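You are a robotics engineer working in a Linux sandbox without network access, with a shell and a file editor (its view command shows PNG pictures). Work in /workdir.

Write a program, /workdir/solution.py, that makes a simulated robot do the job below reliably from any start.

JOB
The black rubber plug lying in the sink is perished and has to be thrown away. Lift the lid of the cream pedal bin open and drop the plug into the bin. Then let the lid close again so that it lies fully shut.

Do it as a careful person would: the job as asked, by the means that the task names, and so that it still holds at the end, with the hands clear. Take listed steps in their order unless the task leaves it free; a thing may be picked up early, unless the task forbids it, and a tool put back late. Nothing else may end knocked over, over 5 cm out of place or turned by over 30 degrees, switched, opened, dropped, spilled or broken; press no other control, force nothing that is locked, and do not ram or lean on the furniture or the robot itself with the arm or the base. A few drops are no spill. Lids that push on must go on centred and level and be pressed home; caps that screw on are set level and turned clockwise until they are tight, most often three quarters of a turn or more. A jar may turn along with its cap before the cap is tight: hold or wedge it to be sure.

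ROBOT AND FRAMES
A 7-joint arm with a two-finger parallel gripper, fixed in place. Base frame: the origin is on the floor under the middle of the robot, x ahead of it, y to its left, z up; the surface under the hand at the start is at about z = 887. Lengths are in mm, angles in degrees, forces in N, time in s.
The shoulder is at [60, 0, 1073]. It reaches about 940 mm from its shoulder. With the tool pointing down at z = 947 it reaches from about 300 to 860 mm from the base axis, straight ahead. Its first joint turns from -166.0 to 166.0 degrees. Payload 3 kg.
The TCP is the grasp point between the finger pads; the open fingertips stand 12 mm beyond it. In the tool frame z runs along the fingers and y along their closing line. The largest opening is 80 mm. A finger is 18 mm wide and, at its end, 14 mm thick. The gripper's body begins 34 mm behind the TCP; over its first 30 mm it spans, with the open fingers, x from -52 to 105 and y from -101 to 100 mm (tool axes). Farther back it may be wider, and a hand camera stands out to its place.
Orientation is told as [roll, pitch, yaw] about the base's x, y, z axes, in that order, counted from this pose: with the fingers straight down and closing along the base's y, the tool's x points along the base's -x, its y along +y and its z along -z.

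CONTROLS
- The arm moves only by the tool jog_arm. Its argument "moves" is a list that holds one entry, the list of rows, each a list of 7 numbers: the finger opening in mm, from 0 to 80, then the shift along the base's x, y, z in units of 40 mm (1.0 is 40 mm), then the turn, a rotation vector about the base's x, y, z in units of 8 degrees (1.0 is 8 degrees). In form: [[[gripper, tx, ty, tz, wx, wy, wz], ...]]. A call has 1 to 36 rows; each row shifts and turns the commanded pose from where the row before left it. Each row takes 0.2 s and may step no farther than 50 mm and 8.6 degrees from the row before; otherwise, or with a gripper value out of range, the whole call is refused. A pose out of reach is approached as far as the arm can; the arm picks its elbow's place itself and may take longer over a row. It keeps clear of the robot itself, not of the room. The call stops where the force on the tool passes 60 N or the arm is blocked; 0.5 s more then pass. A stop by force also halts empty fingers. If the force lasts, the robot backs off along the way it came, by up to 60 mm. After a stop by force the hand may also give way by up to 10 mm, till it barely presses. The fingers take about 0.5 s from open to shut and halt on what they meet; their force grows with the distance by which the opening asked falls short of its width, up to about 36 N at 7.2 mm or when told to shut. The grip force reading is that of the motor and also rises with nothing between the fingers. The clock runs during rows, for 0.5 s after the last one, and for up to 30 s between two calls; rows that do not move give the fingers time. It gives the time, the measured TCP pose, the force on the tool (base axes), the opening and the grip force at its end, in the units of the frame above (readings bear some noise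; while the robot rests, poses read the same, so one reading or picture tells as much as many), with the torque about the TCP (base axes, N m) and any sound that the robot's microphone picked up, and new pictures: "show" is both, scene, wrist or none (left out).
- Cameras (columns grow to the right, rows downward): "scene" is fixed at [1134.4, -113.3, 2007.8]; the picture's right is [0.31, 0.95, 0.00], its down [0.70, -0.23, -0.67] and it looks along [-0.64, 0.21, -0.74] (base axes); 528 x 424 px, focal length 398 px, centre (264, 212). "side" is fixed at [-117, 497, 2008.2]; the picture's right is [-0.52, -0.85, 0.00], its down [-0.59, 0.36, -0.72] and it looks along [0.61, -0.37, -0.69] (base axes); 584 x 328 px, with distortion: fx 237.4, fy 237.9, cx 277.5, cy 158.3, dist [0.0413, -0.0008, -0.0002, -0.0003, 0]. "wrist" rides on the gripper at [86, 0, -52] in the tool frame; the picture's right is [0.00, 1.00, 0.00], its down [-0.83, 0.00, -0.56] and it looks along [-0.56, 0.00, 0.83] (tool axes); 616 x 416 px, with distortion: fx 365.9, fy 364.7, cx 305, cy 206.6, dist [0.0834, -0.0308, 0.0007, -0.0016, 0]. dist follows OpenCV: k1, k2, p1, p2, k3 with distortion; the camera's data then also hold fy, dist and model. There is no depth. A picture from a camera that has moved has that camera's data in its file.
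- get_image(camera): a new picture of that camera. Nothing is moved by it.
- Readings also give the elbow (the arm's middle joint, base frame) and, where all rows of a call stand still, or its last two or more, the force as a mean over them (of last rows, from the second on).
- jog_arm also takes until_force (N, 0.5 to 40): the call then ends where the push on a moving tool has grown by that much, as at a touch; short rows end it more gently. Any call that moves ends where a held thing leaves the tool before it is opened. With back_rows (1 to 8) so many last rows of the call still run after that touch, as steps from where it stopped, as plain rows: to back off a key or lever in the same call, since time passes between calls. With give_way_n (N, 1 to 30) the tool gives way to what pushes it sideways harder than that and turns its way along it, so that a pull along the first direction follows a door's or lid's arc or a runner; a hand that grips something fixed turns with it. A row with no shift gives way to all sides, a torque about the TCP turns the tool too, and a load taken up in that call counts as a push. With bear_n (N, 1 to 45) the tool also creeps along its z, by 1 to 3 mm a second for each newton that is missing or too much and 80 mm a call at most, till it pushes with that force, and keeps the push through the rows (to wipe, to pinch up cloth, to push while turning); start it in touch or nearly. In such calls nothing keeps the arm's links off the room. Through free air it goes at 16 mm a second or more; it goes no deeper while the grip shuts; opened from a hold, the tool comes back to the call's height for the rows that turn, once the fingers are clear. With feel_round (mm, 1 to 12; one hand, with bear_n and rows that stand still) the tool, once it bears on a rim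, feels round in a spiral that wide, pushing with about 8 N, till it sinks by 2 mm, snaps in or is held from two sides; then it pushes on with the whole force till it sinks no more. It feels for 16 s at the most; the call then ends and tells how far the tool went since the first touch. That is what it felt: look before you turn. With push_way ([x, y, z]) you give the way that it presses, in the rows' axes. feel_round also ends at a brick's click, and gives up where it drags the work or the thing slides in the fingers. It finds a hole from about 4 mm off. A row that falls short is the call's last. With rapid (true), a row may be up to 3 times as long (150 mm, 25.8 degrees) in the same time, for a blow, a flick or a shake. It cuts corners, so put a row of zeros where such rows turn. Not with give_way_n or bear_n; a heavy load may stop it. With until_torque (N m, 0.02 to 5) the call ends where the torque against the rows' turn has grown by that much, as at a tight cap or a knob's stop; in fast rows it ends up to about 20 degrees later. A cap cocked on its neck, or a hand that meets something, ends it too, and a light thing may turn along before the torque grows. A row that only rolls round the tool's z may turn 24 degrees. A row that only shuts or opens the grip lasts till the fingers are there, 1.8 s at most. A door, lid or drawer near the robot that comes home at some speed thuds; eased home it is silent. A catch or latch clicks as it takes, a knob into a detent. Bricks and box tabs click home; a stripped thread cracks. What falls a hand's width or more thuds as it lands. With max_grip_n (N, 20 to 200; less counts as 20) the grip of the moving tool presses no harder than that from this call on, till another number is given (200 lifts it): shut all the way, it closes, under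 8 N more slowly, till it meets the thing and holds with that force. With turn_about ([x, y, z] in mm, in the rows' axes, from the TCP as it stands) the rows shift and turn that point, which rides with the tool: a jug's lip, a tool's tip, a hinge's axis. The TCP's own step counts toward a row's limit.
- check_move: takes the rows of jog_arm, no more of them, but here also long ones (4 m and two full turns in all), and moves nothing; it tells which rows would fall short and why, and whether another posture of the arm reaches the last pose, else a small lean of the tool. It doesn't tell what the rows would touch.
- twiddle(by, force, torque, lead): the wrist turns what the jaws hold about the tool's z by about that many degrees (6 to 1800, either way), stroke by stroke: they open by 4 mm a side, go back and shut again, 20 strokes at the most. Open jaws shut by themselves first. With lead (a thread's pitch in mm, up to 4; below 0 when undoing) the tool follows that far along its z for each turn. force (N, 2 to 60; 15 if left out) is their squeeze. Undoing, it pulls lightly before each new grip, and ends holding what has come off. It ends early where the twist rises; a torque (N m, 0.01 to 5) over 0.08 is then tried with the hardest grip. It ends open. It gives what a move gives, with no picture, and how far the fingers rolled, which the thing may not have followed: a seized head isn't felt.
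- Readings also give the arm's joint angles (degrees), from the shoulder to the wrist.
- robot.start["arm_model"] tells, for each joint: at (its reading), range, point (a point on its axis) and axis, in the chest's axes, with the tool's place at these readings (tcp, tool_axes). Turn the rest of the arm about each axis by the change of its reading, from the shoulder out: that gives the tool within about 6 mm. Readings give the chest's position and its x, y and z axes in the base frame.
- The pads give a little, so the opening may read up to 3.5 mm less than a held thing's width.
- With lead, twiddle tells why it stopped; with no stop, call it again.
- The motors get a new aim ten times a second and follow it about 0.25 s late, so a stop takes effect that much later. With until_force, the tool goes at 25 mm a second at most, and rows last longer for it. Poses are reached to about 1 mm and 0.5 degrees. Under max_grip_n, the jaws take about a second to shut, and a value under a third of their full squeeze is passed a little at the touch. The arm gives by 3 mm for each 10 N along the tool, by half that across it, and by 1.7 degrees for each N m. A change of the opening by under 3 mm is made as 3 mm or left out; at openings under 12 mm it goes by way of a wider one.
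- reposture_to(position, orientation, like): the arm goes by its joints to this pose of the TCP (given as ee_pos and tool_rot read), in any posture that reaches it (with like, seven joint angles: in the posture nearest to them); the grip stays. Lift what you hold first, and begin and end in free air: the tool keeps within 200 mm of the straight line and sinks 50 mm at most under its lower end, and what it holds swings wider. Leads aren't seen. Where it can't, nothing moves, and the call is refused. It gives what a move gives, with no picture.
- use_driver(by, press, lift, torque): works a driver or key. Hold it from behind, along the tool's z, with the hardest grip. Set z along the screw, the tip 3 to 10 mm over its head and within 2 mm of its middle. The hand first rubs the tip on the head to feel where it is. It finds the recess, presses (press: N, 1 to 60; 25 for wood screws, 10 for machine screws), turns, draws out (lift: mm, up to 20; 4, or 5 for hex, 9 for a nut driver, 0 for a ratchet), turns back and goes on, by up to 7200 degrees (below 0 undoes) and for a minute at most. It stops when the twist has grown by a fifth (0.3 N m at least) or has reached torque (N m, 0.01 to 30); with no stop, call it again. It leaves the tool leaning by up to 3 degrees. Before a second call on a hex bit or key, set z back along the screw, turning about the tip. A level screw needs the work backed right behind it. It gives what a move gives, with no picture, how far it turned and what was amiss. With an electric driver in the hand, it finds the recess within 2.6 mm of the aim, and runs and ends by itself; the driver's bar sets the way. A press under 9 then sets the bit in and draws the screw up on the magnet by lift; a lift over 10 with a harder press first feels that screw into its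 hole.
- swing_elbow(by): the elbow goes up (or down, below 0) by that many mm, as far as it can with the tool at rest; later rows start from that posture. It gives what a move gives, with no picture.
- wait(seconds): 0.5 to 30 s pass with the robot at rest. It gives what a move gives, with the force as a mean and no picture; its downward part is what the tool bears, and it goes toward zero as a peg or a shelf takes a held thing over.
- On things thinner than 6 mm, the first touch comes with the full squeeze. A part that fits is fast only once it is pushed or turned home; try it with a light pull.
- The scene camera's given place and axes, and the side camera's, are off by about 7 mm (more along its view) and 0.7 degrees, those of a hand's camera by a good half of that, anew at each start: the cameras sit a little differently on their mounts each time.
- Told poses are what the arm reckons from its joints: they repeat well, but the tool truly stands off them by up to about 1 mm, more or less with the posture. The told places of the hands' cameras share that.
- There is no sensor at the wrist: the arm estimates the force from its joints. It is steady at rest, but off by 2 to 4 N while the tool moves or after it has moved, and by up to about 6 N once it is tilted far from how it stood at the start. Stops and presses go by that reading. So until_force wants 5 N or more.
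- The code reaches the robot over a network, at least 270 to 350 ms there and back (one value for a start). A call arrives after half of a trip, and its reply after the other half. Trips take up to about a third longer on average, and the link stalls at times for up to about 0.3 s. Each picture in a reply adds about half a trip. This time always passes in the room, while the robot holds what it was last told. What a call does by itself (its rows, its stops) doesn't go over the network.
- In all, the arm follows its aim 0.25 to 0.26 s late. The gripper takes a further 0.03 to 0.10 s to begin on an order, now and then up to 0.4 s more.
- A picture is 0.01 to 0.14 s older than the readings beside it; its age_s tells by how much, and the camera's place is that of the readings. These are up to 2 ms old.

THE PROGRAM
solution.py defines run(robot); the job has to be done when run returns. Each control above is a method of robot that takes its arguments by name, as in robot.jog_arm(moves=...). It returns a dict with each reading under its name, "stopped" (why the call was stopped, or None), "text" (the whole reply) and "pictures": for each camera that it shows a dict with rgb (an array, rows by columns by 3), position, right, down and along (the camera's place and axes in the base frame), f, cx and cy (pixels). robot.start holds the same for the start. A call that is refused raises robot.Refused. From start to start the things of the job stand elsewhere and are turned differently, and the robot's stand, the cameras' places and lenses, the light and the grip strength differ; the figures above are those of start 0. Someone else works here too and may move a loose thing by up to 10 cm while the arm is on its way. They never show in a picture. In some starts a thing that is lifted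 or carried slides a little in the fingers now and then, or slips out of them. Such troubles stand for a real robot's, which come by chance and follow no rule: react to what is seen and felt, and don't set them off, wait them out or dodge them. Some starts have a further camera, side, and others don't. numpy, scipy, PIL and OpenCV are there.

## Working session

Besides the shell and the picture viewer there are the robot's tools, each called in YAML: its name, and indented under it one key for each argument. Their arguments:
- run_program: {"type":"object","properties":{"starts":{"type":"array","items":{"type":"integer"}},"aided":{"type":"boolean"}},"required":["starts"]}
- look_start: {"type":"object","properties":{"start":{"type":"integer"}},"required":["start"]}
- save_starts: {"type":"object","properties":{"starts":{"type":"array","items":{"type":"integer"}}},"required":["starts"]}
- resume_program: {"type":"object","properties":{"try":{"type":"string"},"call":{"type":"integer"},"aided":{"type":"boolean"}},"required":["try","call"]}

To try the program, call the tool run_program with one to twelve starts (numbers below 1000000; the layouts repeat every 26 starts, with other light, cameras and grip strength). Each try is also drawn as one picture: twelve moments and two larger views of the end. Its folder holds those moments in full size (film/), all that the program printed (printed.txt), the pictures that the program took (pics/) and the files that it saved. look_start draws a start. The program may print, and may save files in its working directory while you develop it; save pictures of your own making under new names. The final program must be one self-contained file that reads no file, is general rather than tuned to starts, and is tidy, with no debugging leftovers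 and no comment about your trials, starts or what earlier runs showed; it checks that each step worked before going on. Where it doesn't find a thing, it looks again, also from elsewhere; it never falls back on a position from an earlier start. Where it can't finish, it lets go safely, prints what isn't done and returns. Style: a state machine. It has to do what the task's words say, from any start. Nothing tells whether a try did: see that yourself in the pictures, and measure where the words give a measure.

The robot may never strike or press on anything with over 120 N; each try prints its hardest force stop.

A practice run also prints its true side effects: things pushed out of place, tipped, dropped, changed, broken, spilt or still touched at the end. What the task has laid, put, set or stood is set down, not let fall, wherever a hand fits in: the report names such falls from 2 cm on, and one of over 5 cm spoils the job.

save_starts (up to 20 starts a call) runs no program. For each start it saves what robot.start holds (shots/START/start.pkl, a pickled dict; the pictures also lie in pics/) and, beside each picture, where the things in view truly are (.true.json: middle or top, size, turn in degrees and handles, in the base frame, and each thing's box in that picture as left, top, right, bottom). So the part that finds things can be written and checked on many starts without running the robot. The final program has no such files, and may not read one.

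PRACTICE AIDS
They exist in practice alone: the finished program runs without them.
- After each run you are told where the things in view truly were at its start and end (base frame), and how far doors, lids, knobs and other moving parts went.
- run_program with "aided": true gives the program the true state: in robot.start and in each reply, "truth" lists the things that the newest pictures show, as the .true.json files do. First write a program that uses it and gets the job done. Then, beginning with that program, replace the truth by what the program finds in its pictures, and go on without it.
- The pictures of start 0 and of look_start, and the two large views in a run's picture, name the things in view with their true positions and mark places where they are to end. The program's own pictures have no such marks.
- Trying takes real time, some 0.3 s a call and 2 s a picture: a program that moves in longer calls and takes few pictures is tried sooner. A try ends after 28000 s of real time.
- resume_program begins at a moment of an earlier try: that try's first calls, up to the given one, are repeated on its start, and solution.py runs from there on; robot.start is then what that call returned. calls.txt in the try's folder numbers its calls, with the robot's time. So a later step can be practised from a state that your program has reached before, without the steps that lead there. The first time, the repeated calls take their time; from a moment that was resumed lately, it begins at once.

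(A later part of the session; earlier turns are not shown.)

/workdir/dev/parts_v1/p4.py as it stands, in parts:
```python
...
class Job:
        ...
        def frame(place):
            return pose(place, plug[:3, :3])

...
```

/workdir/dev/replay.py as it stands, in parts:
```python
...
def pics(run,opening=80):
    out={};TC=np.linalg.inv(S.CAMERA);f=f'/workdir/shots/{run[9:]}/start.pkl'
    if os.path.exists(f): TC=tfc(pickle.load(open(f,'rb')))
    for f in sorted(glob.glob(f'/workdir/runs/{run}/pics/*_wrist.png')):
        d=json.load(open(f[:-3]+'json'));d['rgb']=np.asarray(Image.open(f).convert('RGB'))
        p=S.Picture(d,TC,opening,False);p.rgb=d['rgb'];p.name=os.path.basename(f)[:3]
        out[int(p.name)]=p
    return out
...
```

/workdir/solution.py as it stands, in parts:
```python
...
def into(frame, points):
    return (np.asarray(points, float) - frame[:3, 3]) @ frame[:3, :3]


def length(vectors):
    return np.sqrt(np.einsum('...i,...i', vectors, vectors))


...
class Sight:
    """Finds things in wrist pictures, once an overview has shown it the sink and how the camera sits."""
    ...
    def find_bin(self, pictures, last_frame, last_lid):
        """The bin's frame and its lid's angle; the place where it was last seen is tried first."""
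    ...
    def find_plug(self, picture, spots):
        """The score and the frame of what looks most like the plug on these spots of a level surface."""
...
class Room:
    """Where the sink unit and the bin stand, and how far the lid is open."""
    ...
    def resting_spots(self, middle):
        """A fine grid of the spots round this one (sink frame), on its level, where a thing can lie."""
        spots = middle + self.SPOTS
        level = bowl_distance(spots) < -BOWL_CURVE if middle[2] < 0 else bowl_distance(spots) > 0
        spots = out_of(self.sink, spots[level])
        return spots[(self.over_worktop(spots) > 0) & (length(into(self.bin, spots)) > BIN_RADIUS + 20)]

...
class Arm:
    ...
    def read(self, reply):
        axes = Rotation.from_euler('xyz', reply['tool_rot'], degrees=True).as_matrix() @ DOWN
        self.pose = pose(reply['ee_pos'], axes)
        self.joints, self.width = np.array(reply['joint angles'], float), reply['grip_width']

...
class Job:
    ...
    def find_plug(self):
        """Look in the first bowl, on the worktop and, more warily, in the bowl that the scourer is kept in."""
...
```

View /workdir/dev/final_check.jpg

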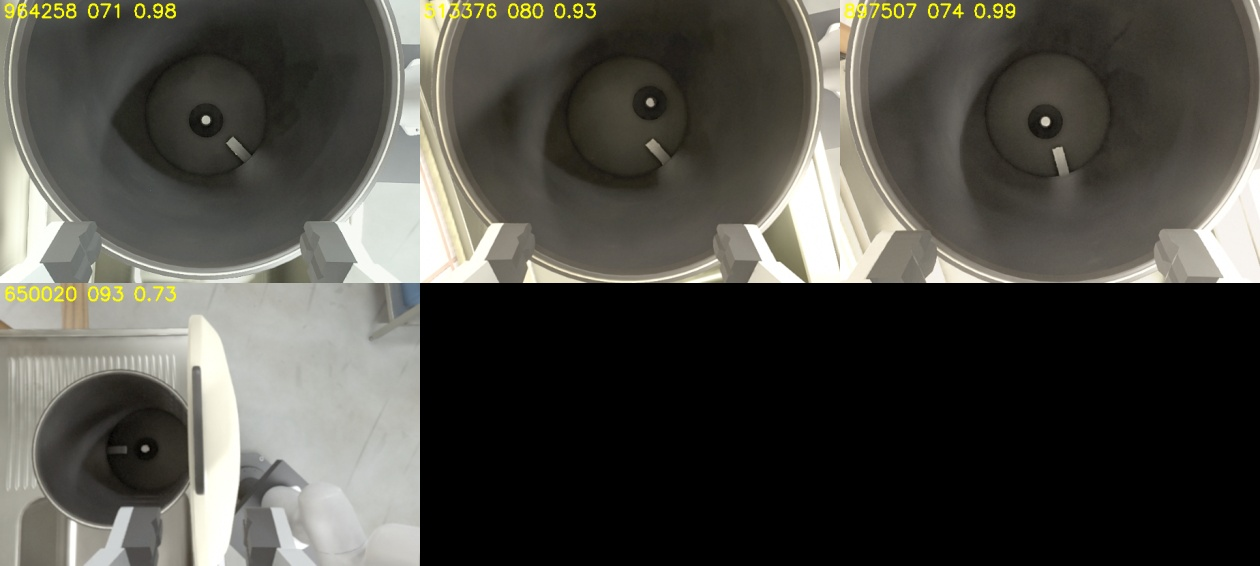

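View /workdir/runs/029_start848483/film.png

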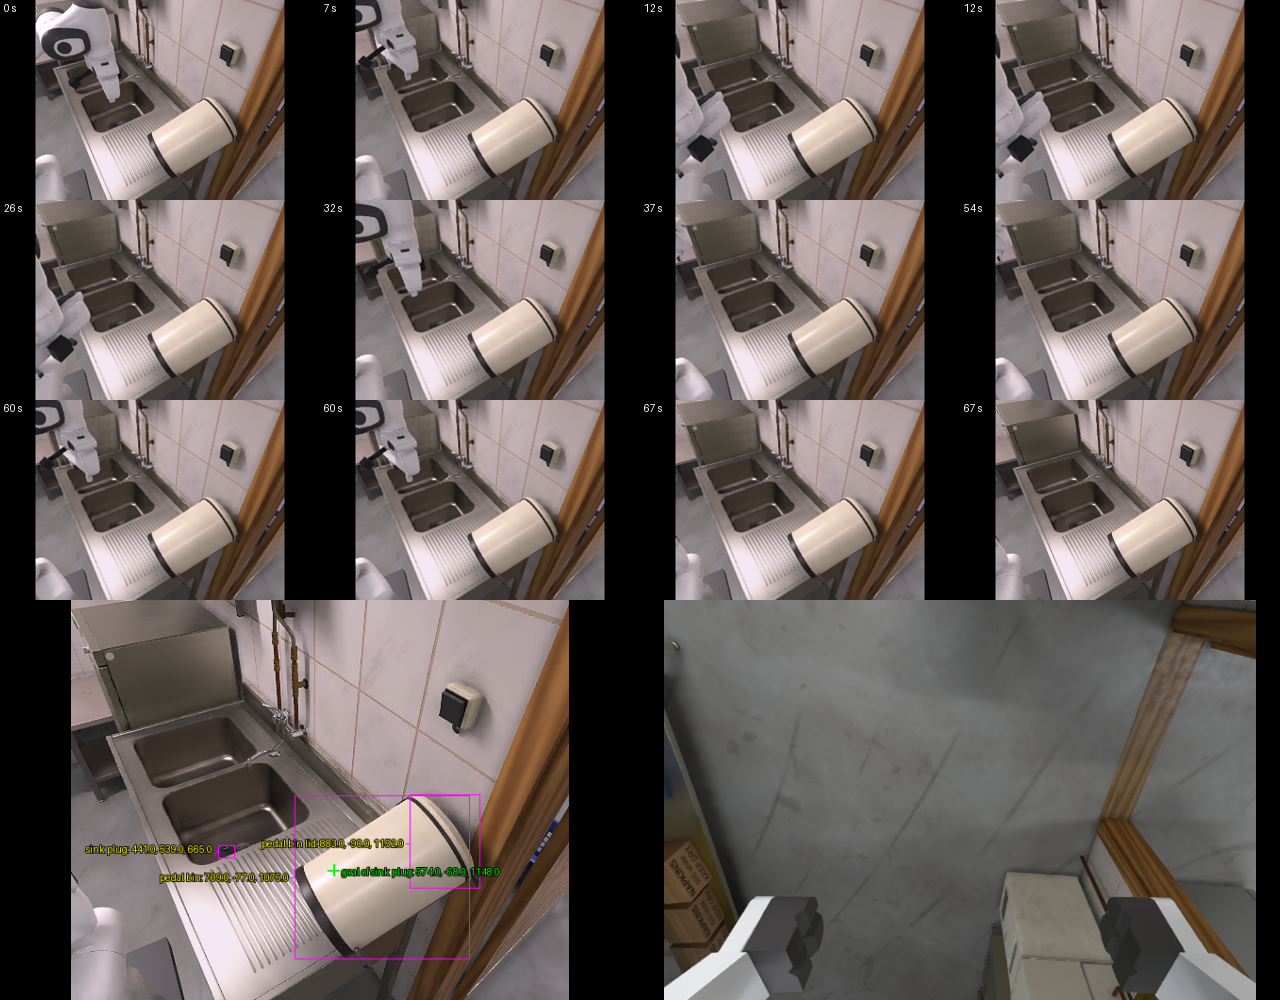

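```bash
cd /workdir/dev && export OMP_NUM_THREADS=1; cat > t.py <<'E'
from bin_eval import *
for r in [r for r in sorted(os.listdir('/workdir/runs')) if r>='029' and '848483' not in r and os.path.isdir('/workdir/runs/'+r)][int(sys.argv[1])::2]:
    P=list(pics(r).values())[1:];s=S.Sight(P[:5]);fr,lid=s.find_bin(P[:5],None,0);room=S.Room(s.sink,fr,85)
    sp=room.resting_spots(np.array([0,0,-240.]));o=[];f0=None
    Q=[p for p in P[10:] if abs(S.into(s.sink,p.frame[:3,3])[1])<260 and p.frame[2,2]<-.7][:3]
    for p in Q:
        p.opening=46;sc,f=s.find_plug(p,sp);f0=f if f0 is None else f0
        o.append('%.2f moved %.0f tcp+%.0f'%(sc,S.length((f-f0)[:2,3]),p.tool[2,3]-f0[2,3]))
    print(r[9:],len(P),*o,sep=' | ')
E
(python3 t.py 0 >o0.txt & python3 t.py 1 >o1.txt; wait); cat o0.txt o1.txt; cd ..; md5sum solution.py; cat dev/parts/p[1-4].py | md5sum; grep -nE "open\(|pickle|truth|start [0-9]|TODO|imwrite|print\(" solution.py; python3 - <<'E'
import ast,re
src=open('/workdir/solution.py').read();t=ast.parse(src)
names=[n.name for n in ast.walk(t) if isinstance(n,(ast.FunctionDef,ast.ClassDef))]+[x.id for n in t.body if isinstance(n,ast.Assign) for g in n.targets for x in ast.walk(g) if isinstance(x,ast.Name)]
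print('unused:',[n for n in names if len(re.findall(r'\b'+n+r'\b',src))<2])
E
```

```text
104179 | 21 | 0.99 moved 0 tcp+389 | 0.99 moved 2 tcp+175 | 0.61 moved 2 tcp+64
425887 | 21 | 1.00 moved 0 tcp+393 | 1.00 moved 1 tcp+177 | 0.78 moved 2 tcp+64
537864 | 21 | 1.00 moved 0 tcp+396 | 1.00 moved 1 tcp+175 | 0.59 moved 1 tcp+61
731173 | 21 | 0.90 moved 0 tcp+389 | 0.70 moved 1 tcp+177 | 0.50 moved 1 tcp+66
795941 | 21 | 0.91 moved 0 tcp+398 | 0.94 moved 1 tcp+175 | 0.43 moved 1 tcp+63
964258 | 21 | 0.85 moved 0 tcp+397 | 0.78 moved 0 tcp+177 | 0.61 moved 0 tcp+65
308914 | 24 | 0.98 moved 0 tcp+387 | 1.00 moved 2 tcp+177 | 0.23 moved 36 tcp+65
514214 | 23 | 1.00 moved 0 tcp+387 | 1.00 moved 2 tcp+176 | 0.78 moved 3 tcp+64
897507 | 21 | 1.00 moved 0 tcp+397 | 0.99 moved 1 tcp+174 | 0.59 moved 1 tcp+61
127340 | 21 | 1.00 moved 0 tcp+395 | 0.99 moved 1 tcp+177 | 0.57 moved 1 tcp+66
493237 | 21 | 1.00 moved 0 tcp+398 | 1.00 moved 1 tcp+178 | 0.49 moved 1 tcp+66
650020 | 21 | 1.00 moved 0 tcp+396 | 1.00 moved 1 tcp+179 | 0.50 moved 1 tcp+67
780021 | 21 | 0.99 moved 0 tcp+384 | 1.00 moved 1 tcp+177 | 0.61 moved 1 tcp+63
353546 | 21 | 0.95 moved 0 tcp+396 | 1.00 moved 1 tcp+177 | 0.61 moved 1 tcp+67
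513376 | 21 | 1.00 moved 0 tcp+395 | 1.00 moved 2 tcp+176 | 0.59 moved 3 tcp+63
618701 | 21 | 0.92 moved 0 tcp+397 | 0.99 moved 1 tcp+177 | 0.63 moved 1 tcp+65
774778 | 21 | 0.97 moved 0 tcp+396 | 0.00 moved 315 tcp+827
908596 | 21 | 1.00 moved 0 tcp+394 | 0.99 moved 1 tcp+177 | 0.81 moved 2 tcp+66
142074 | 21 | 1.00 moved 0 tcp+395 | 1.00 moved 0 tcp+176 | 1.00 moved 1 tcp+64
418531 | 24 | 0.78 moved 0 tcp+397 | 1.00 moved 2 tcp+177 | 0.98 moved 64 tcp+64
846236 | 24 | 1.00 moved 0 tcp+392 | 1.00 moved 3 tcp+177 | 0.32 moved 11 tcp+63
981381 | 21 | 1.00 moved 0 tcp+396 | 0.99 moved 2 tcp+179 | 0.94 moved 2 tcp+65
203781 | 21 | 0.92 moved 0 tcp+387 | 1.00 moved 2 tcp+178 | 0.84 moved 2 tcp+66
587875 | 24 | 1.00 moved 0 tcp+398 | 1.00 moved 3 tcp+177 | 0.64 moved 19 tcp+63
767380 | 21 | 0.90 moved 0 tcp+388 | 0.99 moved 1 tcp+176 | 0.71 moved 0 tcp+64
09da2c5a3b56ee324e184fc2dc8910ac  solution.py
09da2c5a3b56ee324e184fc2dc8910ac  -
596:    def in_the_open(self, points):
608:        contrast = np.ma.array(contrast, mask=~self.in_the_open(centres + out * PLUG_RADIUS))
637:            return edges[self.in_the_open(out_of(frame, edges[:, :3]))]
1099:                print(f'{state.name}: {snag}')
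1107:        print(f"Not done: {'; '.join(undone)}." if undone else 'Done: the plug lies in the bin and the lid is shut.')
unused: []
```

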